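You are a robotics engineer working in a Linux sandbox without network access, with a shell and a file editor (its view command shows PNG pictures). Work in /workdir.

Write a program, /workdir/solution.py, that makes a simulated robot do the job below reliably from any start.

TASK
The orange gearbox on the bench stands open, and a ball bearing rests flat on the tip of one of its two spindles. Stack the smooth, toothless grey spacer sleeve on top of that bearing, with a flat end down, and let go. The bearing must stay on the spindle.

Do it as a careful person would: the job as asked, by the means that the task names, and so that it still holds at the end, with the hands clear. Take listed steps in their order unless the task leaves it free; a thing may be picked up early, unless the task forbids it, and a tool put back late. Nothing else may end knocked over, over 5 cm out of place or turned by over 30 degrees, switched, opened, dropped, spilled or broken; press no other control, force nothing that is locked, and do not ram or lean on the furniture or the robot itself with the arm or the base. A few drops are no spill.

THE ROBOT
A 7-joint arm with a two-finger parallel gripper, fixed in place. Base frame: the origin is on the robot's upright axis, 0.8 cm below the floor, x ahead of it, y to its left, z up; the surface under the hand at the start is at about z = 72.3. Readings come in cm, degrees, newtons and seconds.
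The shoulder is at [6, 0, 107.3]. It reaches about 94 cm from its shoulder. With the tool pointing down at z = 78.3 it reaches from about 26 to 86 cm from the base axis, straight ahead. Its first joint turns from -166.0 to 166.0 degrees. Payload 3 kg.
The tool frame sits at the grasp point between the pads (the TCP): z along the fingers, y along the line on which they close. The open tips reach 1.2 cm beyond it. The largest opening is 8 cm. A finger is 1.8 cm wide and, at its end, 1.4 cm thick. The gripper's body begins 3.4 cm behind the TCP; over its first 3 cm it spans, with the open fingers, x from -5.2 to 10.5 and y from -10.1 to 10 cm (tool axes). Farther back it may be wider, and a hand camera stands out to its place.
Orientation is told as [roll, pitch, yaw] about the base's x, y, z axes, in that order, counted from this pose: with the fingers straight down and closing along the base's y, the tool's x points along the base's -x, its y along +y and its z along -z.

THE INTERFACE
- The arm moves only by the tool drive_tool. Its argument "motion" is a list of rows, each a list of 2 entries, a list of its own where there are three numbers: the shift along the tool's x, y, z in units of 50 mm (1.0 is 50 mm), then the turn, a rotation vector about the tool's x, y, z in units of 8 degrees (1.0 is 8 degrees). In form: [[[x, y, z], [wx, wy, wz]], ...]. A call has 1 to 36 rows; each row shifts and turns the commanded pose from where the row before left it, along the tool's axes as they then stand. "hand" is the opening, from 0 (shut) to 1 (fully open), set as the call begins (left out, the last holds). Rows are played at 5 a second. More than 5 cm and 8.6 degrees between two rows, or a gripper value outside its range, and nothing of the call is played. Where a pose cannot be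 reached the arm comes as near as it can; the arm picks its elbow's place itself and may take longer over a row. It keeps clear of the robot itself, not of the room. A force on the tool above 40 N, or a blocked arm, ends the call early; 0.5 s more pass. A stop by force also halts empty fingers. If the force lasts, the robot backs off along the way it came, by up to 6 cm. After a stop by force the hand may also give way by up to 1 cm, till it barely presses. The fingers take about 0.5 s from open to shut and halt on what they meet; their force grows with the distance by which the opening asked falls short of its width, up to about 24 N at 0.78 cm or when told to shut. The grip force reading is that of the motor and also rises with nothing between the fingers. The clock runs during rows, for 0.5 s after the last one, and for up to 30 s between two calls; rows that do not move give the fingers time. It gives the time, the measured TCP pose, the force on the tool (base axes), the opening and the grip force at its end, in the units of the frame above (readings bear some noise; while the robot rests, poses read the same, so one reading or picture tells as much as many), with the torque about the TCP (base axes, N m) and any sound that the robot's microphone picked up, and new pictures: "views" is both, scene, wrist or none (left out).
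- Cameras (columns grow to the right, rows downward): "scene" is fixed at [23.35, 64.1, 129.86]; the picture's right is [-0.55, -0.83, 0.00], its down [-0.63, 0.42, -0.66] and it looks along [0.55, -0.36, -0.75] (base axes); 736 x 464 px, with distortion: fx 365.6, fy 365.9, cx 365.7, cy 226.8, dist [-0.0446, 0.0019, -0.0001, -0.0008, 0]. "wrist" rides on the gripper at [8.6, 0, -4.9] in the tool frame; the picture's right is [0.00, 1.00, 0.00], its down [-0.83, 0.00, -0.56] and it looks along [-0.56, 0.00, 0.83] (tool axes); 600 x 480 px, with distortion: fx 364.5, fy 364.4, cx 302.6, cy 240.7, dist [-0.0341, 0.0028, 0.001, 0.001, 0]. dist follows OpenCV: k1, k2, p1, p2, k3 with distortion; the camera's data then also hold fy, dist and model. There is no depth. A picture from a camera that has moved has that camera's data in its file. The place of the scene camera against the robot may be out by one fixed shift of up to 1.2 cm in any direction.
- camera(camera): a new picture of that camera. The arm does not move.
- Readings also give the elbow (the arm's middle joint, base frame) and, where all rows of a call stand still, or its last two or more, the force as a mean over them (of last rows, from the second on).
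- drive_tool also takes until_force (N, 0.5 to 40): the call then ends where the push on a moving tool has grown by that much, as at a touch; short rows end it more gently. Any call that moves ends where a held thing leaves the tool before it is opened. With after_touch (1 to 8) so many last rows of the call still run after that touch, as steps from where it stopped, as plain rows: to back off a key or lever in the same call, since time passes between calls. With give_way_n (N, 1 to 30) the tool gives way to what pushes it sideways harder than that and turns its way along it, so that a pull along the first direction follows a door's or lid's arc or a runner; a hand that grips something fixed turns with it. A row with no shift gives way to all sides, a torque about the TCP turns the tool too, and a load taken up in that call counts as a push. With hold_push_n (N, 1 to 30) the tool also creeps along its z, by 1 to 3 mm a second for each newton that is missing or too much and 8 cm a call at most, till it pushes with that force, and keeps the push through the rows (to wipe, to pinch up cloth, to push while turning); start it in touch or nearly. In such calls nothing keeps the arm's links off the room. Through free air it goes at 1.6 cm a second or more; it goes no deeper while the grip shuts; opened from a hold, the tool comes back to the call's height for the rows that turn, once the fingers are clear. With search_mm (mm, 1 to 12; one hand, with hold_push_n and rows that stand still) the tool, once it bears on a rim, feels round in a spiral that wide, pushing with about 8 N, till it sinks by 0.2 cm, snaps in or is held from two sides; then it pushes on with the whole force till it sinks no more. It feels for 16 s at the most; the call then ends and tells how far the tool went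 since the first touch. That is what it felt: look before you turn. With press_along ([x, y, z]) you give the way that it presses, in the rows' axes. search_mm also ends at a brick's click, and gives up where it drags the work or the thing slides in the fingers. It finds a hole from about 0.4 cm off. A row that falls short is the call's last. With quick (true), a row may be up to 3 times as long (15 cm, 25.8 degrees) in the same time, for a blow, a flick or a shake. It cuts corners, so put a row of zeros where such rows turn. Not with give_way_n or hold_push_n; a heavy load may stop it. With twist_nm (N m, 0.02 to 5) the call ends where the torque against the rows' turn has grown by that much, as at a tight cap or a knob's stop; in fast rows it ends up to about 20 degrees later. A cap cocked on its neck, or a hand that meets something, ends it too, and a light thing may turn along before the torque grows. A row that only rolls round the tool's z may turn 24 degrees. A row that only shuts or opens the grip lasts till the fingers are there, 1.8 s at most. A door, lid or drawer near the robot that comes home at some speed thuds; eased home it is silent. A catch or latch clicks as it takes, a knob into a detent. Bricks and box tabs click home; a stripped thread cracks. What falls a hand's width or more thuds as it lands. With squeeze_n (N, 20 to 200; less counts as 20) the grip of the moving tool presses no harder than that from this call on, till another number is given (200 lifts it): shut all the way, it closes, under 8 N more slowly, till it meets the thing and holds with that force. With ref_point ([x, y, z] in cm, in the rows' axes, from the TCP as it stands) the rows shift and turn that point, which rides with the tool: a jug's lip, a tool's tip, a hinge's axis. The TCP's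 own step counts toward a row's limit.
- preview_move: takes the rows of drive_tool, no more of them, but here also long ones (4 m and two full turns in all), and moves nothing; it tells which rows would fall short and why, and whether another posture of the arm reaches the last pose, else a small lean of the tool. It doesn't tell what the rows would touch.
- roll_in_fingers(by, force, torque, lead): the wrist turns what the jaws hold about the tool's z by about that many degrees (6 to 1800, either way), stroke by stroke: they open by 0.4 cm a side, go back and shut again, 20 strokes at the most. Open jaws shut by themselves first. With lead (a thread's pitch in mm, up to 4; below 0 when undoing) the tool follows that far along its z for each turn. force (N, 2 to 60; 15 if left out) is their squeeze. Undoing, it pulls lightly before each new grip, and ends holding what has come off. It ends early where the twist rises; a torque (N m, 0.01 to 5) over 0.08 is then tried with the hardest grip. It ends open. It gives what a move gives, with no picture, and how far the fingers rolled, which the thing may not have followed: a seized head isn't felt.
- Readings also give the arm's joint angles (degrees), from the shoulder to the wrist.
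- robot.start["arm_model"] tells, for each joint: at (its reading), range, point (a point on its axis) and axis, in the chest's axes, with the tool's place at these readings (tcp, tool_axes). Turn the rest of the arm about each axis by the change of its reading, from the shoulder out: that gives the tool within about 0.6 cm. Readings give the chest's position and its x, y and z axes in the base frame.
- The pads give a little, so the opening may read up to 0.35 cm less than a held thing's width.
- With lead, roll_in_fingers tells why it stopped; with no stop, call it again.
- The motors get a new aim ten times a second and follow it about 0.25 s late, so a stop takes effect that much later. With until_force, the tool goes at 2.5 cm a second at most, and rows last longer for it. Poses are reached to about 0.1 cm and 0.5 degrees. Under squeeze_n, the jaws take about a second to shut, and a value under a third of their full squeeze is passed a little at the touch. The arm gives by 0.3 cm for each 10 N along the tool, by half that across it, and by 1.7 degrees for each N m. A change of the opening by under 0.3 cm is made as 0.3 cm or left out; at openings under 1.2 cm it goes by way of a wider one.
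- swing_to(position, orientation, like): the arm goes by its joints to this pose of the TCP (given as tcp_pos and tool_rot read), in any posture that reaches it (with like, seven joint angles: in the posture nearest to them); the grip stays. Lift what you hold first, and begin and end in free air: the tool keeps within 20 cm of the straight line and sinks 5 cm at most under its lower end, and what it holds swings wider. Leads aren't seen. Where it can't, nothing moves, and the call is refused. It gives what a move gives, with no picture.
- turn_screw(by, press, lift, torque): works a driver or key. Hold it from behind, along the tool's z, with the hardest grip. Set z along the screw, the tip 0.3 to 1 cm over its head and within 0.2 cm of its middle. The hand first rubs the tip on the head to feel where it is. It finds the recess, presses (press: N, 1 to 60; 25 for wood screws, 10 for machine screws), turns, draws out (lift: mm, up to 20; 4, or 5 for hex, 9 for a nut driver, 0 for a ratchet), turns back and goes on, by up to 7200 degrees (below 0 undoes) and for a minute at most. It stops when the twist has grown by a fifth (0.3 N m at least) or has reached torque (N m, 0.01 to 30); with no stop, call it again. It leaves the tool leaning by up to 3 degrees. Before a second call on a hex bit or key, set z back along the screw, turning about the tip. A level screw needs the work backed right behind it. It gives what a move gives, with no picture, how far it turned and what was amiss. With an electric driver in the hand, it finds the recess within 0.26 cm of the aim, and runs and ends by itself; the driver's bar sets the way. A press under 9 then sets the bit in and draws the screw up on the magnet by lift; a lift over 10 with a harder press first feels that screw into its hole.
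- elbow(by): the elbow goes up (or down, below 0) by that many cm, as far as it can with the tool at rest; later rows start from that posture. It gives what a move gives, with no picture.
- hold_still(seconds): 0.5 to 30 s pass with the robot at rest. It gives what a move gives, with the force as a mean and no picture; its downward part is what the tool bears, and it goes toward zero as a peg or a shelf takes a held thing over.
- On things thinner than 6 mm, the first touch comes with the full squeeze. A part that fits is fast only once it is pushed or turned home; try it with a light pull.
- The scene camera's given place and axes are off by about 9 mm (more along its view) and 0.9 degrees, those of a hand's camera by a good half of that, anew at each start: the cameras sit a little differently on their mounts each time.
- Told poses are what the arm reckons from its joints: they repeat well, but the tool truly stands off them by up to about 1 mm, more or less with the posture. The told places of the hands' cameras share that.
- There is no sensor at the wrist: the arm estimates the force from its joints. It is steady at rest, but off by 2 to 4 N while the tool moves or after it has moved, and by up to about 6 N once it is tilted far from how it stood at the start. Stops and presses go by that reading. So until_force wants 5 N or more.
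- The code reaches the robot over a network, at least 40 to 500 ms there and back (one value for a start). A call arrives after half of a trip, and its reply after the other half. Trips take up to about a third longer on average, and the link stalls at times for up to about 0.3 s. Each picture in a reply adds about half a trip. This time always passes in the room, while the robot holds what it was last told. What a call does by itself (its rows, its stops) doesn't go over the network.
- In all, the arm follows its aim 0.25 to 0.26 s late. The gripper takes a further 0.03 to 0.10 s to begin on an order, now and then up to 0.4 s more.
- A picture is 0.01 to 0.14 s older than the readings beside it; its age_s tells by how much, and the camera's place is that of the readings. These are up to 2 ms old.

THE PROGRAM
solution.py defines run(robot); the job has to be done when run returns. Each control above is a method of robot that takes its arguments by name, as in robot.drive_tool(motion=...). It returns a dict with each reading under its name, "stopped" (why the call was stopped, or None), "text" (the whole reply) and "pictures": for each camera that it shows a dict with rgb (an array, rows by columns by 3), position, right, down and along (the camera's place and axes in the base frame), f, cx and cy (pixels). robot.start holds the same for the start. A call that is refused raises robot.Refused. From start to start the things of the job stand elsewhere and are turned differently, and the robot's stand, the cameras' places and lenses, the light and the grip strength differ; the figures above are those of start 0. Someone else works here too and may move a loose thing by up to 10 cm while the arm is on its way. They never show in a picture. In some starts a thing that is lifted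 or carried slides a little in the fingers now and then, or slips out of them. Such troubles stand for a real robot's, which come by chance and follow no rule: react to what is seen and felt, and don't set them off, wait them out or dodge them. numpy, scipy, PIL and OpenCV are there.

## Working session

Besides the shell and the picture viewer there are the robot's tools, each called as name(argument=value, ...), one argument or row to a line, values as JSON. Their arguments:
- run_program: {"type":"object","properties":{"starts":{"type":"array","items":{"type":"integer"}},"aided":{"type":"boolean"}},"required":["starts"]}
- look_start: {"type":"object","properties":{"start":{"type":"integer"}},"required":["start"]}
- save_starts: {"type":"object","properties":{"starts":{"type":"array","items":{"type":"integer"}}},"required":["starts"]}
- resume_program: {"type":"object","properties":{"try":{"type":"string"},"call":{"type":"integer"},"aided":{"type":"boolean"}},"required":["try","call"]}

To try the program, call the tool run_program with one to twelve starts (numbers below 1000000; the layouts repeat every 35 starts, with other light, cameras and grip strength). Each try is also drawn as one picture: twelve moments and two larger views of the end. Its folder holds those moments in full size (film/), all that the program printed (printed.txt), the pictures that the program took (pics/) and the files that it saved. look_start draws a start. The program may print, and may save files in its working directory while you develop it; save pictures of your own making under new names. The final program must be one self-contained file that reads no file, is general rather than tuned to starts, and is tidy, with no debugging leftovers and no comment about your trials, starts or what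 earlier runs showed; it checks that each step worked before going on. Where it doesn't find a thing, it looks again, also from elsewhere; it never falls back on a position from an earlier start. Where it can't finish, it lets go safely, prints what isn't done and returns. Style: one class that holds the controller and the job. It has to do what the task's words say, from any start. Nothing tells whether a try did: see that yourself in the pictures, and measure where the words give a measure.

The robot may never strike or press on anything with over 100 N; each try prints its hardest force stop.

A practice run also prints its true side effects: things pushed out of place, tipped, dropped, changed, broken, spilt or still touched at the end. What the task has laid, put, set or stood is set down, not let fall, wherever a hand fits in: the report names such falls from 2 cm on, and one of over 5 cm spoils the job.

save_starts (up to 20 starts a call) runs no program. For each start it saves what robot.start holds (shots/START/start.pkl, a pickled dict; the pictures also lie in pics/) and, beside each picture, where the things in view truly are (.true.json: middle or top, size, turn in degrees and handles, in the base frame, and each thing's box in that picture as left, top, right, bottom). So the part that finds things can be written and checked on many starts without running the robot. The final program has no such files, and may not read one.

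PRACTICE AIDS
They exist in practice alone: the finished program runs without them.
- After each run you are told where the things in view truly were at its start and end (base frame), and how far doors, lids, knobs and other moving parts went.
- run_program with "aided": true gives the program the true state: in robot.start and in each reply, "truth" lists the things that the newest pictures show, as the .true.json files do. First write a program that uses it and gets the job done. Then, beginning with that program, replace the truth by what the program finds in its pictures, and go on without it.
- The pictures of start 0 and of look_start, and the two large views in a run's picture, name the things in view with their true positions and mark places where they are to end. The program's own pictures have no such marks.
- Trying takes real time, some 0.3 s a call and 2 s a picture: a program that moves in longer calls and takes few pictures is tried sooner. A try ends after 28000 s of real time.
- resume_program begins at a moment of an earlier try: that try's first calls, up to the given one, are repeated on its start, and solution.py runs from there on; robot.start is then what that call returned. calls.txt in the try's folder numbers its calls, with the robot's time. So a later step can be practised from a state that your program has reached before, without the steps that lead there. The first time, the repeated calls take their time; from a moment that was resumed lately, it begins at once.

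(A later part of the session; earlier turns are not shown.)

run_program(
  starts=[148,149,150,151,152,153,154,155,156,157,158,159],
)

```text
start 148: the program ran to its end; ended at 559 s after 188 calls; force stops 0; side effects: none; picture: runs/039_start148/film.png
truly, at the start (base frame, cm): twenty-two millimetre bearing spacer middle [49.9, 32.8, 73.2], turned 34.0 degrees; ball bearing middle [23.7, 75.9, 78.9], turned -90.0 degrees; reducer pinion middle [25.8, 51.6, 73.4], turned -90.0 degrees; parts tray middle [25.8, 51.6, 73.3], turned 0.0 degrees; new spur gear middle [43.8, 49.6, 73.1], turned -90.0 degrees; click wrench middle [3.3, 81.4, 95.5], turned to -0.0 degrees (shut 0.0, open 32.0); click wrench setting dial middle [5.1, 82.4, 93.7], turned to 0.0 degrees (shut 0.0, open 120.0); twenty-four-tooth timing pulley middle [53.8, 50.6, 73.1], turned -90.0 degrees
truly, at the end (base frame, cm): twenty-two millimetre bearing spacer middle [23.7, 75.9, 80.7], turned 39.0 degrees; ball bearing middle [23.7, 75.9, 78.9], turned -90.0 degrees; reducer pinion middle [25.8, 51.6, 73.4], turned -90.0 degrees; parts tray middle [25.8, 51.6, 73.3], turned 0.0 degrees; click wrench setting dial middle [5.1, 82.4, 93.7], turned to 0.0 degrees (shut 0.0, open 120.0); click wrench middle [3.3, 81.4, 95.5], turned to -0.0 degrees (shut 0.0, open 32.0); new spur gear middle [43.8, 49.6, 73.1], turned -90.0 degrees; twenty-four-tooth timing pulley middle [53.8, 50.6, 73.1], turned -90.0 degrees; reducer cover middle [21.9, 94.9, 73.8], turned 0.0 degrees; wiping cloth middle [45.3, 94.0, 72.2], its own corners [[36.8, 87.7, 72.2], [50.7, 85.7, 72.1], [53.6, 99.9, 72.2], [39.1, 102.2, 72.4]], 100% lying open; thumb screw middle [6.3, 97.0, 73.3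], turned -94.0 degrees
truly, parts that move: click wrench turns from 0 (shut) to 32 (open) degrees: -0 at the start, -0 to -0 on the way, -0 at the end; click wrench setting dial turns from 0 (shut) to 120 (open) degrees: 0 at the start, 0 to 0 on the way, 0 at the end; sockets drawer slides from 0 (shut) to 336 (open) mm: 0 at the start, 0 to 0 on the way, 0 at the end; screws drawer slides from 0 (shut) to 336 (open) mm: 0 at the start, 0 to 0 on the way, 0 at the end; fingers drawer slides from 0 (shut) to 336 (open) mm: 0 at the start, 0 to 0 on the way, 0 at the end
The spacer is no longer where it was; trying again.
The spacer has slipped out of the fingers; trying again.
The spacer has to be set upright first; trying again.
The spacer has to be set upright first; trying again.
The spacer has slipped out of the fingers; trying again.
The spacer has to be set upright first; trying again.
The spacer has to be set upright first; trying again.
The spacer has slipped out of the fingers; trying again.
The spacer has slipped out of the fingers; trying again.
The spacer has slipped out of the fingers; trying again.
The spacer has slipped out of the fingers; trying again.
The spacer has slipped out of the fingers; trying again.
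The fingers could not get down beside the spacer; trying again.
The spacer has to be set upright first; trying again.
Done: the spacer stands on the bearing, and the hand is clear.

start 149: the program ran to its end; ended at 97 s after 25 calls; force stops 0; side effects: none; picture: runs/039_start149/film.png
truly, at the start (base frame, cm): twenty-two millimetre bearing spacer middle [46.6, 36.9, 72.7], turned 38.0 degrees; ball bearing middle [79.6, 43.7, 78.3], turned 177.0 degrees; reducer pinion middle [60.2, 36.2, 72.8], turned 177.0 degrees; parts tray middle [60.2, 36.2, 72.8], turned -93.0 degrees; new spur gear middle [57.2, 18.4, 72.5], turned 177.0 degrees; twenty-four-tooth timing pulley middle [57.7, 8.3, 72.5], turned 177.0 degrees; sockets drawer middle [44.3, 44.0, 60.0], slid to 0.0 (shut 0.0, open 33.6); shaft coupling middle [57.2, -0.7, 73.5], turned 177.0 degrees
truly, at the end (base frame, cm): twenty-two millimetre bearing spacer middle [79.6, 43.7, 80.2], turned 145.0 degrees; ball bearing middle [79.6, 43.7, 78.3], turned 177.0 degrees; click wrench setting dial middle [87.1, 61.9, 93.2], turned to 0.0 degrees (shut 0.0, open 120.0); reducer pinion middle [60.2, 36.2, 72.8], turned 177.0 degrees; click wrench middle [86.2, 63.8, 94.9], turned to -0.0 degrees (shut 0.0, open 32.0); parts tray middle [60.2, 36.2, 72.8], turned -93.0 degrees; new spur gear middle [57.2, 18.4, 72.5], turned 177.0 degrees; reducer cover middle [98.7, 44.5, 73.3], turned -93.0 degrees; thumb screw middle [101.6, 60.0, 72.8], turned 173.0 degrees; sockets drawer middle [44.3, 44.0, 60.0], slid to 0.0 (shut 0.0, open 33.6); wiping cloth middle [96.6, 21.2, 71.6], its own corners [[90.8, 30.0, 71.6], [88.0, 16.2, 71.5], [102.0, 12.6, 71.6], [105.0, 26.9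, 71.8]], 100% lying open
truly, parts that move: sockets drawer slides from 0 (shut) to 336 (open) mm: 0 at the start, 0 to 0 on the way, 0 at the end; click wrench setting dial turns from 0 (shut) to 120 (open) degrees: 0 at the start, 0 to 0 on the way, 0 at the end; click wrench turns from 0 (shut) to 32 (open) degrees: -0 at the start, -0 to -0 on the way, -0 at the end; belt pluck button slides from 0 (shut) to 4 (open) mm: -0 at the start, -0 to -0 on the way, -0 at the end; fingers drawer slides from 0 (shut) to 336 (open) mm: 0 at the start, 0 to 0 on the way, 0 at the end
Done: the spacer stands on the bearing, and the hand is clear.

start 150: the program ran to its end; ended at 123 s after 30 calls; force stops 0; side effects: none; picture: runs/039_start150/film.png
truly, at the start (base frame, cm): twenty-two millimetre bearing spacer middle [42.7, 56.7, 72.4], turned -86.0 degrees; ball bearing middle [78.1, 44.2, 78.1], turned -176.0 degrees
truly, at the end (base frame, cm): twenty-two millimetre bearing spacer middle [78.2, 44.1, 79.9], turned 8.0 degrees; ball bearing middle [78.1, 44.2, 78.1], turned -176.0 degrees; click wrench setting dial middle [83.4, 63.2, 92.9], turned to 0.0 degrees (shut 0.0, open 120.0); new spur gear middle [57.3, 40.4, 72.3], turned -176.0 degrees; click wrench middle [82.3, 64.9, 94.7], turned to -0.0 degrees (shut 0.0, open 32.0); reducer pinion middle [58.1, 58.5, 72.6], turned -176.0 degrees; parts tray middle [58.1, 58.5, 72.5], turned -86.0 degrees; twenty-four-tooth timing pulley middle [59.0, 30.5, 72.3], turned -176.0 degrees; reducer cover middle [97.0, 47.3, 73.0], turned -86.0 degrees; sockets drawer middle [43.0, 40.2, 59.7], slid to 0.0 (shut 0.0, open 33.6); wiping cloth middle [97.7, 23.9, 71.4], its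 own corners [[90.8, 31.9, 71.4], [89.7, 17.9, 71.3], [104.1, 16.0, 71.4], [105.4, 30.6, 71.6]], 100% lying open
truly, parts that move: click wrench setting dial turns from 0 (shut) to 120 (open) degrees: 0 at the start, 0 to 0 on the way, 0 at the end; click wrench turns from 0 (shut) to 32 (open) degrees: -0 at the start, -0 to -0 on the way, -0 at the end; belt pluck button slides from 0 (shut) to 4 (open) mm: -0 at the start, -0 to -0 on the way, -0 at the end; sockets drawer slides from 0 (shut) to 336 (open) mm: 0 at the start, 0 to 0 on the way, 0 at the end
Done: the spacer stands on the bearing, and the hand is clear.

start 151: the program ran to its end; ended at 110 s after 33 calls; force stops 0; side effects: none; picture: runs/039_start151/film.png
truly, at the start (base frame, cm): twenty-two millimetre bearing spacer middle [40.6, 30.0, 73.1], turned -113.0 degrees; ball bearing middle [74.5, 39.7, 78.8], turned 178.0 degrees; new spur gear middle [53.4, 36.3, 73.0], turned 178.0 degrees; twenty-four-tooth timing pulley middle [54.1, 26.2, 73.0], turned 178.0 degrees; reducer pinion middle [55.9, 54.2, 73.3], turned 178.0 degrees; parts tray middle [55.9, 54.2, 73.3], turned -92.0 degrees; shaft coupling middle [53.9, 17.2, 74.0], turned 178.0 degrees; sockets drawer middle [39.2, 39.2, 60.4], slid to 0.0 (shut 0.0, open 33.6)
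truly, at the end (base frame, cm): twenty-two millimetre bearing spacer middle [74.6, 39.7, 80.6], turned -1.0 degrees; ball bearing middle [74.5, 39.7, 78.8], turned 178.0 degrees; new spur gear middle [53.4, 36.3, 73.0], turned 178.0 degrees; click wrench setting dial middle [81.6, 58.1, 93.7], turned to 0.0 degrees (shut 0.0, open 120.0); click wrench middle [80.6, 60.0, 95.4], turned to -0.0 degrees (shut 0.0, open 32.0); reducer pinion middle [55.9, 54.2, 73.3], turned 178.0 degrees; parts tray middle [55.9, 54.2, 73.3], turned -92.0 degrees; twenty-four-tooth timing pulley middle [54.1, 26.2, 73.0], turned 178.0 degrees; shaft coupling middle [53.9, 17.2, 74.0], turned 178.0 degrees; reducer cover middle [93.6, 41.0, 73.8], turned -92.0 degrees; thumb screw middle [96.1, 56.6, 73.3], turned 174.0 degrees; sockets drawer middle [39.2, 39.2, 60.4], slid to 0.0 (shut 0.0, open 33.6); wiping cloth middle [92.0, 17.7, 72.1], its own corners [[86.0, 26.3, 72.1], [83.5, 12.5, 72.0], [97.6, 9.2, 72.1], [100.3, 23.6, 72.3]], 100% lying open
truly, parts that move: sockets drawer slides from 0 (shut) to 336 (open) mm: 0 at the start, 0 to 0 on the way, 0 at the end; belt pluck button slides from 0 (shut) to 4 (open) mm: -0 at the start, -0 to -0 on the way, -0 at the end; click wrench setting dial turns from 0 (shut) to 120 (open) degrees: 0 at the start, 0 to 0 on the way, 0 at the end; click wrench turns from 0 (shut) to 32 (open) degrees: -0 at the start, -0 to -0 on the way, -0 at the end; fingers drawer slides from 0 (shut) to 336 (open) mm: 0 at the start, 0 to 0 on the way, 0 at the end; screws drawer slides from 0 (shut) to 336 (open) mm: 0 at the start, 0 to 0 on the way, 0 at the end
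The spacer is no longer where it was; trying again.
Done: the spacer stands on the bearing, and the hand is clear.

start 152: the program ran to its end; ended at 196 s after 70 calls; force stops 0; side effects: none; picture: runs/039_start152/film.png
truly, at the start (base frame, cm): twenty-two millimetre bearing spacer middle [30.7, 50.0, 72.3], turned 46.0 degrees; ball bearing middle [73.7, 24.5, 78.0], turned 175.0 degrees; shaft coupling middle [52.0, 6.9, 73.2], turned 175.0 degrees; twenty-four-tooth timing pulley middle [52.9, 15.8, 72.2], turned 175.0 degrees; gripper finger middle [47.5, -25.6, 73.0], turned -94.0 degrees; gripper finger middle [52.8, -26.0, 73.0], turned -95.0 degrees; belt pluck button middle [68.6, -15.4, 73.5], slid to -0.0 (shut 0.0, open 0.4); new spur gear middle [52.8, 25.9, 72.2], turned 175.0 degrees
truly, at the end (base frame, cm): twenty-two millimetre bearing spacer middle [73.7, 24.5, 79.8], turned -153.0 degrees; ball bearing middle [73.7, 24.5, 78.0], turned 175.0 degrees; click wrench setting dial middle [81.9, 42.4, 92.9], turned to 0.0 degrees (shut 0.0, open 120.0); click wrench middle [81.0, 44.3, 94.6], turned to -0.0 degrees (shut 0.0, open 32.0); new spur gear middle [52.8, 25.9, 72.2], turned 175.0 degrees; twenty-four-tooth timing pulley middle [52.9, 15.8, 72.2], turned 175.0 degrees; reducer pinion middle [56.4, 43.6, 72.5], turned 175.0 degrees; parts tray middle [56.4, 43.6, 72.5], turned -95.0 degrees; shaft coupling middle [52.0, 6.9, 73.2], turned 175.0 degrees; reducer cover middle [92.8, 24.6, 73.0], turned -95.0 degrees; thumb screw middle [96.3, 40.0, 72.5], turned 171.0 degrees; sockets drawer middle [38.4, 26.1, 59.6], slid to 0.0 (shut 0.0, open 33.6); wiping cloth middle [89.8, 1.4, 71.3], its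 own corners [[84.3, 10.4, 71.3], [81.1, -3.3, 71.2], [94.9, -7.4, 71.3], [98.5, 6.8, 71.5]], 100% lying open; thumb screw middle [97.5, 47.4, 72.5], turned 178.0 degrees
truly, parts that move: belt pluck button slides from 0 (shut) to 4 (open) mm: -0 at the start, -0 to -0 on the way, -0 at the end; click wrench setting dial turns from 0 (shut) to 120 (open) degrees: 0 at the start, 0 to 0 on the way, 0 at the end; click wrench turns from 0 (shut) to 32 (open) degrees: -0 at the start, -0 to -0 on the way, -0 at the end; sockets drawer slides from 0 (shut) to 336 (open) mm: 0 at the start, 0 to 0 on the way, 0 at the end; fingers drawer slides from 0 (shut) to 336 (open) mm: 0 at the start, 0 to 0 on the way, 0 at the end
The spacer is no longer where it was; trying again.
The spacer has slipped out of the fingers; trying again.
The spacer has slipped out of the fingers; trying again.
The spacer has slipped out of the fingers; trying again.
Done: the spacer stands on the bearing, and the hand is clear.

start 153: the program ran to its end; ended at 95 s after 26 calls; force stops 0; side effects: none; picture: runs/039_start153/film.png
truly, at the start (base frame, cm): twenty-two millimetre bearing spacer middle [36.4, 12.5, 72.6], turned -110.0 degrees; ball bearing middle [78.7, 31.0, 78.3], turned 179.0 degrees; reducer pinion middle [59.6, 23.7, 72.8], turned 179.0 degrees; parts tray middle [59.6, 23.7, 72.7], turned -91.0 degrees; sockets drawer middle [43.3, 29.7, 59.9], slid to 0.0 (shut 0.0, open 33.6)
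truly, at the end (base frame, cm): twenty-two millimetre bearing spacer middle [78.7, 31.0, 80.1], turned 9.0 degrees; ball bearing middle [78.7, 31.0, 78.3], turned 179.0 degrees; click wrench middle [84.4, 51.3, 94.8], turned to -0.0 degrees (shut 0.0, open 32.0); reducer pinion middle [59.6, 23.7, 72.8], turned 179.0 degrees; parts tray middle [59.6, 23.7, 72.7], turned -91.0 degrees; reducer cover middle [97.7, 32.6, 73.2], turned -91.0 degrees; new spur gear middle [57.4, 5.7, 72.5], turned 179.0 degrees; thumb screw middle [99.9, 48.2, 72.7], turned 176.0 degrees; sockets drawer middle [43.3, 29.7, 59.9], slid to 0.0 (shut 0.0, open 33.6); wiping cloth middle [96.6, 9.2, 71.6], its own corners [[90.4, 17.8, 71.6], [88.2, 3.9, 71.5], [102.4, 0.8, 71.6], [104.8, 15.3, 71.7]], 100% lying open; thumb screw middle [100.5, 55.7, 72.7], turned -178.0 degrees
truly, parts that move: sockets drawer slides from 0 (shut) to 336 (open) mm: 0 at the start, 0 to 0 on the way, 0 at the end; click wrench setting dial turns from 0 (shut) to 120 (open) degrees: 0 at the start, 0 to 0 on the way, 0 at the end; click wrench turns from 0 (shut) to 32 (open) degrees: -0 at the start, -0 to -0 on the way, -0 at the end; belt pluck button slides from 0 (shut) to 4 (open) mm: -0 at the start, -0 to -0 on the way, -0 at the end; fingers drawer slides from 0 (shut) to 336 (open) mm: 0 at the start, 0 to 0 on the way, 0 at the end; screws drawer slides from 0 (shut) to 336 (open) mm: 0 at the start, 0 to 0 on the way, 0 at the end
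Done: the spacer stands on the bearing, and the hand is clear.

start 154: the program ran to its end; ended at 146 s after 42 calls; force stops 0; side effects: none; picture: runs/039_start154/film.png
truly, at the start (base frame, cm): twenty-two millimetre bearing spacer middle [27.3, 47.2, 71.7], turned -156.0 degrees; ball bearing middle [67.6, 54.9, 77.4], turned -174.0 degrees; gripper finger middle [51.6, 0.7, 72.3], turned -82.0 degrees; gripper finger middle [56.8, 1.4, 72.3], turned -84.0 degrees; shaft coupling middle [56.2, 14.3, 72.6], turned -174.0 degrees; encoder battery middle [54.4, -12.6, 73.1], turned -77.0 degrees; encoder battery middle [55.0, -17.9, 73.1], turned -96.0 degrees; twenty-four-tooth timing pulley middle [55.2, 23.3, 71.6], turned -174.0 degrees; encoder battery middle [55.6, -23.5, 73.1], turned -65.0 degrees; belt pluck button middle [70.3, 14.8, 72.8], slid to -0.0 (shut 0.0, open 0.4); new spur gear middle [53.2, 33.1, 71.6], turned -174.0 degrees; tension carriage middle [77.6, 7.2, 73.9], slid to 0.0 (shut -0.4, open 0.4); belt tension screw wheel middle [79.3, -2.9, 76.8], turned to 0.0 degrees (shut -1260.0, open 1260.0)
truly, at the end (base frame, cm): twenty-two millimetre bearing spacer middle [67.6, 55.0, 79.2], turned -39.0 degrees; ball bearing middle [67.6, 54.9, 77.4], turned -174.0 degrees; reducer pinion middle [53.3, 51.2, 71.9], turned -174.0 degrees; parts tray middle [53.3, 51.2, 71.8], turned -84.0 degrees; click wrench middle [70.9, 75.8, 94.0], turned to -0.0 degrees (shut 0.0, open 32.0); new spur gear middle [53.2, 33.1, 71.6], turned -174.0 degrees; twenty-four-tooth timing pulley middle [55.2, 23.3, 71.6], turned -174.0 degrees; reducer cover middle [86.3, 58.7, 72.3], turned -84.0 degrees; wiping cloth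 middle [87.9, 35.4, 70.7], its own corners [[80.7, 43.2, 70.7], [80.2, 29.1, 70.6], [94.6, 27.7, 70.7], [95.3, 42.4, 70.9]], 100% lying open; shaft coupling middle [56.2, 14.3, 72.6], turned -174.0 degrees; belt pluck button middle [70.3, 14.8, 72.8], slid to -0.0 (shut 0.0, open 0.4); thumb screw middle [86.7, 74.5, 71.8], turned -178.0 degrees
truly, parts that move: belt pluck button slides from 0 (shut) to 4 (open) mm: -0 at the start, -0 to -0 on the way, -0 at the end; tension carriage slides from -4 (shut) to 4 (open) mm: 0 at the start, 0 to 0 on the way, 0 at the end; belt tension screw wheel turns from -1260 (shut) to 1260 (open) degrees: 0 at the start, 0 to 0 on the way, 0 at the end; click wrench turns from 0 (shut) to 32 (open) degrees: -0 at the start, -0 to -0 on the way, -0 at the end; sockets drawer slides from 0 (shut) to 336 (open) mm: 0 at the start, 0 to 0 on the way, 0 at the end; fingers drawer slides from 0 (shut) to 336 (open) mm: 0 at the start, 0 to 0 on the way, 0 at the end
The spacer has slipped out of the fingers; trying again.
The spacer does not sit true on the bearing; trying again.
Done: the spacer stands on the bearing, and the hand is clear.

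start 155: the program ran to its end; ended at 110 s after 34 calls; force stops 0; side effects: none; picture: runs/039_start155/film.png
truly, at the start (base frame, cm): twenty-two millimetre bearing spacer middle [68.7, 14.0, 72.2], turned -48.0 degrees; ball bearing middle [82.2, 25.3, 77.9], turned 176.0 degrees; reducer pinion middle [64.0, 37.3, 72.4], turned 176.0 degrees; parts tray middle [64.0, 37.3, 72.4], turned -94.0 degrees; new spur gear middle [60.8, 19.5, 72.1], turned 176.0 degrees; sockets drawer middle [46.9, 26.1, 59.5], slid to 0.0 (shut 0.0, open 33.6); twenty-four-tooth timing pulley middle [61.1, 9.4, 72.1], turned 176.0 degrees
truly, at the end (base frame, cm): twenty-two millimetre bearing spacer middle [82.2, 25.3, 79.7], turned -53.0 degrees; ball bearing middle [82.2, 25.3, 77.9], turned 176.0 degrees; click wrench middle [89.1, 45.3, 94.5], turned to -0.0 degrees (shut 0.0, open 32.0); reducer pinion middle [64.0, 37.3, 72.4], turned 176.0 degrees; parts tray middle [64.0, 37.3, 72.4], turned -94.0 degrees; new spur gear middle [60.8, 19.5, 72.1], turned 176.0 degrees; twenty-four-tooth timing pulley middle [61.1, 9.4, 72.1], turned 176.0 degrees; shaft coupling middle [60.5, 0.4, 73.1], turned 176.0 degrees; reducer cover middle [101.3, 25.8, 72.9], turned -94.0 degrees; thumb screw middle [104.4, 41.3, 72.4], turned 172.0 degrees; sockets drawer middle [46.9, 26.1, 59.5], slid to 0.0 (shut 0.0, open 33.6); wiping cloth middle [98.8, 2.6, 71.2], its own corners [[93.2, 11.5, 71.2], [90.2, -2.3, 71.1], [104.2, -6.1, 71.2], [107.4, 8.2, 71.4]], 100% lying open
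truly, parts that move: sockets drawer slides from 0 (shut) to 336 (open) mm: 0 at the start, 0 to 0 on the way, 0 at the end; click wrench setting dial turns from 0 (shut) to 120 (open) degrees: 0 at the start, 0 to 0 on the way, 0 at the end; click wrench turns from 0 (shut) to 32 (open) degrees: -0 at the start, -0 to -0 on the way, -0 at the end; belt pluck button slides from 0 (shut) to 4 (open) mm: -0 at the start, -0 to -0 on the way, -0 at the end; fingers drawer slides from 0 (shut) to 336 (open) mm: 0 at the start, 0 to 0 on the way, 0 at the end; tension carriage slides from -4 (shut) to 4 (open) mm: 0 at the start, 0 to 0 on the way, 0 at the end
The spacer is no longer where it was; trying again.
Done: the spacer stands on the bearing, and the hand is clear.

start 156: the program ran to its end; ended at 149 s after 49 calls; force stops 0; side effects: none; picture: runs/039_start156/film.png
truly, at the start (base frame, cm): twenty-two millimetre bearing spacer middle [32.9, 26.7, 72.0], turned -76.0 degrees; ball bearing middle [73.4, 30.5, 77.7], turned -179.0 degrees; shaft coupling middle [53.9, 9.4, 72.9], turned -179.0 degrees; twenty-four-tooth timing pulley middle [53.7, 18.4, 71.9], turned -179.0 degrees; gripper finger middle [52.9, -22.1, 72.6], turned -87.0 degrees; gripper finger middle [58.2, -22.0, 72.6], turned -89.0 degrees; belt pluck button middle [72.7, -9.7, 73.1], slid to -0.0 (shut 0.0, open 0.4); new spur gear middle [52.5, 28.4, 71.9], turned -179.0 degrees; encoder battery middle [54.6, -35.7, 73.4], turned -82.0 degrees
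truly, at the end (base frame, cm): twenty-two millimetre bearing spacer middle [73.5, 30.6, 79.5], turned 7.0 degrees; ball bearing middle [73.4, 30.5, 77.7], turned -179.0 degrees; click wrench setting dial middle [79.6, 49.2, 92.5], turned to 0.0 degrees (shut 0.0, open 120.0); click wrench middle [78.5, 51.0, 94.3], turned to -0.0 degrees (shut 0.0, open 32.0); new spur gear middle [52.5, 28.4, 71.9], turned -179.0 degrees; reducer pinion middle [54.1, 46.4, 72.2], turned -179.0 degrees; parts tray middle [54.1, 46.4, 72.1], turned -89.0 degrees; twenty-four-tooth timing pulley middle [53.7, 18.4, 71.9], turned -179.0 degrees; shaft coupling middle [53.9, 9.4, 72.9], turned -179.0 degrees; reducer cover middle [92.4, 32.7, 72.6], turned -89.0 degrees; thumb screw middle [94.1, 48.4, 72.1], turned 177.0 degrees; sockets drawer middle [38.1, 28.2, 59.3], slid to 0.0 (shut 0.0, open 33.6); wiping cloth middle [92.0, 9.3, 71.0], its own corners [[85.5, 17.7, 71.0], [83.8, 3.7, 70.9], [98.0, 1.1, 71.0], [100.0, 15.6, 71.2]], 100% lying open
truly, parts that move: belt pluck button slides from 0 (shut) to 4 (open) mm: -0 at the start, -0 to -0 on the way, -0 at the end; click wrench setting dial turns from 0 (shut) to 120 (open) degrees: 0 at the start, 0 to 0 on the way, 0 at the end; click wrench turns from 0 (shut) to 32 (open) degrees: -0 at the start, -0 to -0 on the way, -0 at the end; sockets drawer slides from 0 (shut) to 336 (open) mm: 0 at the start, 0 to 0 on the way, 0 at the end; fingers drawer slides from 0 (shut) to 336 (open) mm: 0 at the start, 0 to 0 on the way, 0 at the end
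The spacer has slipped out of the fingers; trying again.
The spacer has slipped out of the fingers; trying again.
Done: the spacer stands on the bearing, and the hand is clear.

start 157: the program ran to its end; ended at 93 s after 26 calls; force stops 0; side effects: none; picture: runs/039_start157/film.png
truly, at the start (base frame, cm): twenty-two millimetre bearing spacer middle [29.2, 66.2, 73.6], turned 77.0 degrees; ball bearing middle [68.1, 41.6, 79.3], turned -175.0 degrees; twenty-four-tooth timing pulley middle [49.3, 28.2, 73.5], turned -175.0 degrees; new spur gear middle [47.3, 38.1, 73.5], turned -175.0 degrees; shaft coupling middle [50.1, 19.3, 74.5], turned -175.0 degrees; reducer pinion middle [47.7, 56.2, 73.8], turned -175.0 degrees; parts tray middle [47.7, 56.2, 73.7], turned -85.0 degrees
truly, at the end (base frame, cm): twenty-two millimetre bearing spacer middle [68.1, 41.6, 81.1], turned 23.0 degrees; ball bearing middle [68.1, 41.6, 79.3], turned -175.0 degrees; new spur gear middle [47.3, 38.1, 73.5], turned -175.0 degrees; click wrench middle [71.7, 62.4, 95.9], turned to -0.0 degrees (shut 0.0, open 32.0); twenty-four-tooth timing pulley middle [49.3, 28.2, 73.5], turned -175.0 degrees; reducer pinion middle [47.7, 56.2, 73.8], turned -175.0 degrees; parts tray middle [47.7, 56.2, 73.7], turned -85.0 degrees; shaft coupling middle [50.1, 19.3, 74.5], turned -175.0 degrees; reducer cover middle [86.9, 45.2, 74.2], turned -85.0 degrees; thumb screw middle [87.4, 60.9, 73.7], turned -179.0 degrees; sockets drawer middle [33.1, 36.8, 60.9], slid to 0.0 (shut 0.0, open 33.6); wiping cloth middle [88.1, 21.8, 72.6], its own corners [[81.1, 29.7, 72.6], [80.4, 15.6, 72.5], [94.8, 14.1, 72.6], [95.7, 28.7, 72.8]], 100% lying open
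truly, parts that move: belt pluck button slides from 0 (shut) to 4 (open) mm: -0 at the start, -0 to -0 on the way, -0 at the end; click wrench setting dial turns from 0 (shut) to 120 (open) degrees: 0 at the start, 0 to 0 on the way, 0 at the end; click wrench turns from 0 (shut) to 32 (open) degrees: -0 at the start, -0 to -0 on the way, -0 at the end; sockets drawer slides from 0 (shut) to 336 (open) mm: 0 at the start, 0 to 0 on the way, 0 at the end; fingers drawer slides from 0 (shut) to 336 (open) mm: 0 at the start, 0 to 0 on the way, 0 at the end
Done: the spacer stands on the bearing, and the hand is clear.

start 158: the program ran to its end; ended at 91 s after 25 calls; force stops 0; side effects: none; picture: runs/039_start158/film.png
truly, at the start (base frame, cm): twenty-two millimetre bearing spacer middle [35.8, 22.6, 72.2], turned 26.0 degrees; ball bearing middle [76.1, 34.1, 77.9], turned 176.0 degrees; shaft coupling middle [54.9, 15.0, 73.1], turned 176.0 degrees; twenty-four-tooth timing pulley middle [55.5, 24.0, 72.1], turned 176.0 degrees; new spur gear middle [55.1, 34.0, 72.1], turned 176.0 degrees; belt pluck button middle [72.2, -5.9, 73.3], slid to -0.0 (shut 0.0, open 0.4); gripper finger middle [51.4, -16.7, 72.8], turned -92.0 degrees; gripper finger middle [56.6, -17.0, 72.8], turned -94.0 degrees; tension carriage middle [78.1, -14.6, 74.4], slid to 0.0 (shut -0.4, open 0.4)
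truly, at the end (base frame, cm): twenty-two millimetre bearing spacer middle [76.2, 34.1, 79.7], turned 131.0 degrees; ball bearing middle [76.1, 34.1, 77.9], turned 176.0 degrees; new spur gear middle [55.1, 34.0, 72.1], turned 176.0 degrees; click wrench setting dial middle [83.8, 52.3, 92.7], turned to 0.0 degrees (shut 0.0, open 120.0); click wrench middle [82.9, 54.1, 94.5], turned to -0.0 degrees (shut 0.0, open 32.0); twenty-four-tooth timing pulley middle [55.5, 24.0, 72.1], turned 176.0 degrees; reducer pinion middle [58.2, 51.9, 72.4], turned 176.0 degrees; parts tray middle [58.2, 51.9, 72.3], turned -94.0 degrees; shaft coupling middle [54.9, 15.0, 73.1], turned 176.0 degrees; reducer cover middle [95.2, 34.7, 72.8], turned -94.0 degrees; sockets drawer middle [40.8, 34.7, 59.5], slid to 0.0 (shut 0.0, open 33.6); thumb screw middle [98.2, 50.2, 72.3], turned 173.0 degrees; wiping cloth middle [92.9, 11.5, 71.2], its own corners [[87.2, 20.3, 71.2], [84.3, 6.6, 71.1], [98.3, 2.8, 71.2], [101.4, 17.1, 71.4]], 100% lying open
truly, parts that move: belt pluck button slides from 0 (shut) to 4 (open) mm: -0 at the start, -0 to -0 on the way, -0 at the end; tension carriage slides from -4 (shut) to 4 (open) mm: 0 at the start, 0 to 0 on the way, 0 at the end; click wrench setting dial turns from 0 (shut) to 120 (open) degrees: 0 at the start, 0 to 0 on the way, 0 at the end; click wrench turns from 0 (shut) to 32 (open) degrees: -0 at the start, -0 to -0 on the way, -0 at the end; sockets drawer slides from 0 (shut) to 336 (open) mm: 0 at the start, 0 to 0 on the way, 0 at the end; fingers drawer slides from 0 (shut) to 336 (open) mm: 0 at the start, 0 to 0 on the way, 0 at the end
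Done: the spacer stands on the bearing, and the hand is clear.

start 159: the program ran to its end; ended at 101 s after 27 calls; force stops 0; side effects: none; picture: runs/039_start159/film.png
truly, at the start (base frame, cm): twenty-two millimetre bearing spacer middle [43.2, 58.2, 72.1], turned -77.0 degrees; ball bearing middle [72.1, 36.9, 77.8], turned -178.0 degrees; shaft coupling middle [52.8, 11.3, 73.0], turned -178.0 degrees; twenty-four-tooth timing pulley middle [52.5, 20.3, 72.0], turned -178.0 degrees; belt pluck button middle [71.7, -3.4, 73.3], slid to -0.0 (shut 0.0, open 0.4); new spur gear middle [51.3, 30.3, 72.0], turned -178.0 degrees; gripper finger middle [57.2, -15.7, 72.8], turned -89.0 degrees; gripper finger middle [51.9, -15.9, 72.8], turned -87.0 degrees; tension carriage middle [78.4, -11.5, 74.4], slid to 0.0 (shut -0.4, open 0.4)
truly, at the end (base frame, cm): twenty-two millimetre bearing spacer middle [72.0, 36.9, 79.6], turned 11.0 degrees; ball bearing middle [72.1, 36.9, 77.8], turned -179.0 degrees; new spur gear middle [51.3, 30.3, 72.0], turned -178.0 degrees; click wrench setting dial middle [78.1, 55.6, 92.7], turned to 0.0 degrees (shut 0.0, open 120.0); reducer pinion middle [52.8, 48.4, 72.3], turned -178.0 degrees; click wrench middle [77.0, 57.4, 94.4], turned to -0.0 degrees (shut 0.0, open 32.0); parts tray middle [52.8, 48.4, 72.3], turned -88.0 degrees; twenty-four-tooth timing pulley middle [52.5, 20.3, 72.0], turned -178.0 degrees; shaft coupling middle [52.8, 11.3, 73.0], turned -178.0 degrees; reducer cover middle [91.0, 39.2, 72.8], turned -88.0 degrees; thumb screw middle [92.7, 54.9, 72.3], turned 178.0 degrees; wiping cloth middle [90.8, 15.8, 71.1], its own corners [[84.3, 24.1, 71.1], [82.6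, 10.1, 71.0], [96.9, 7.6, 71.1], [98.8, 22.2, 71.3]], 100% lying open
truly, parts that move: belt pluck button slides from 0 (shut) to 4 (open) mm: -0 at the start, -0 to -0 on the way, -0 at the end; tension carriage slides from -4 (shut) to 4 (open) mm: 0 at the start, 0 to 0 on the way, 0 at the end; click wrench setting dial turns from 0 (shut) to 120 (open) degrees: 0 at the start, 0 to 0 on the way, 0 at the end; click wrench turns from 0 (shut) to 32 (open) degrees: -0 at the start, -0 to -0 on the way, -0 at the end
Done: the spacer stands on the bearing, and the hand is clear.
```

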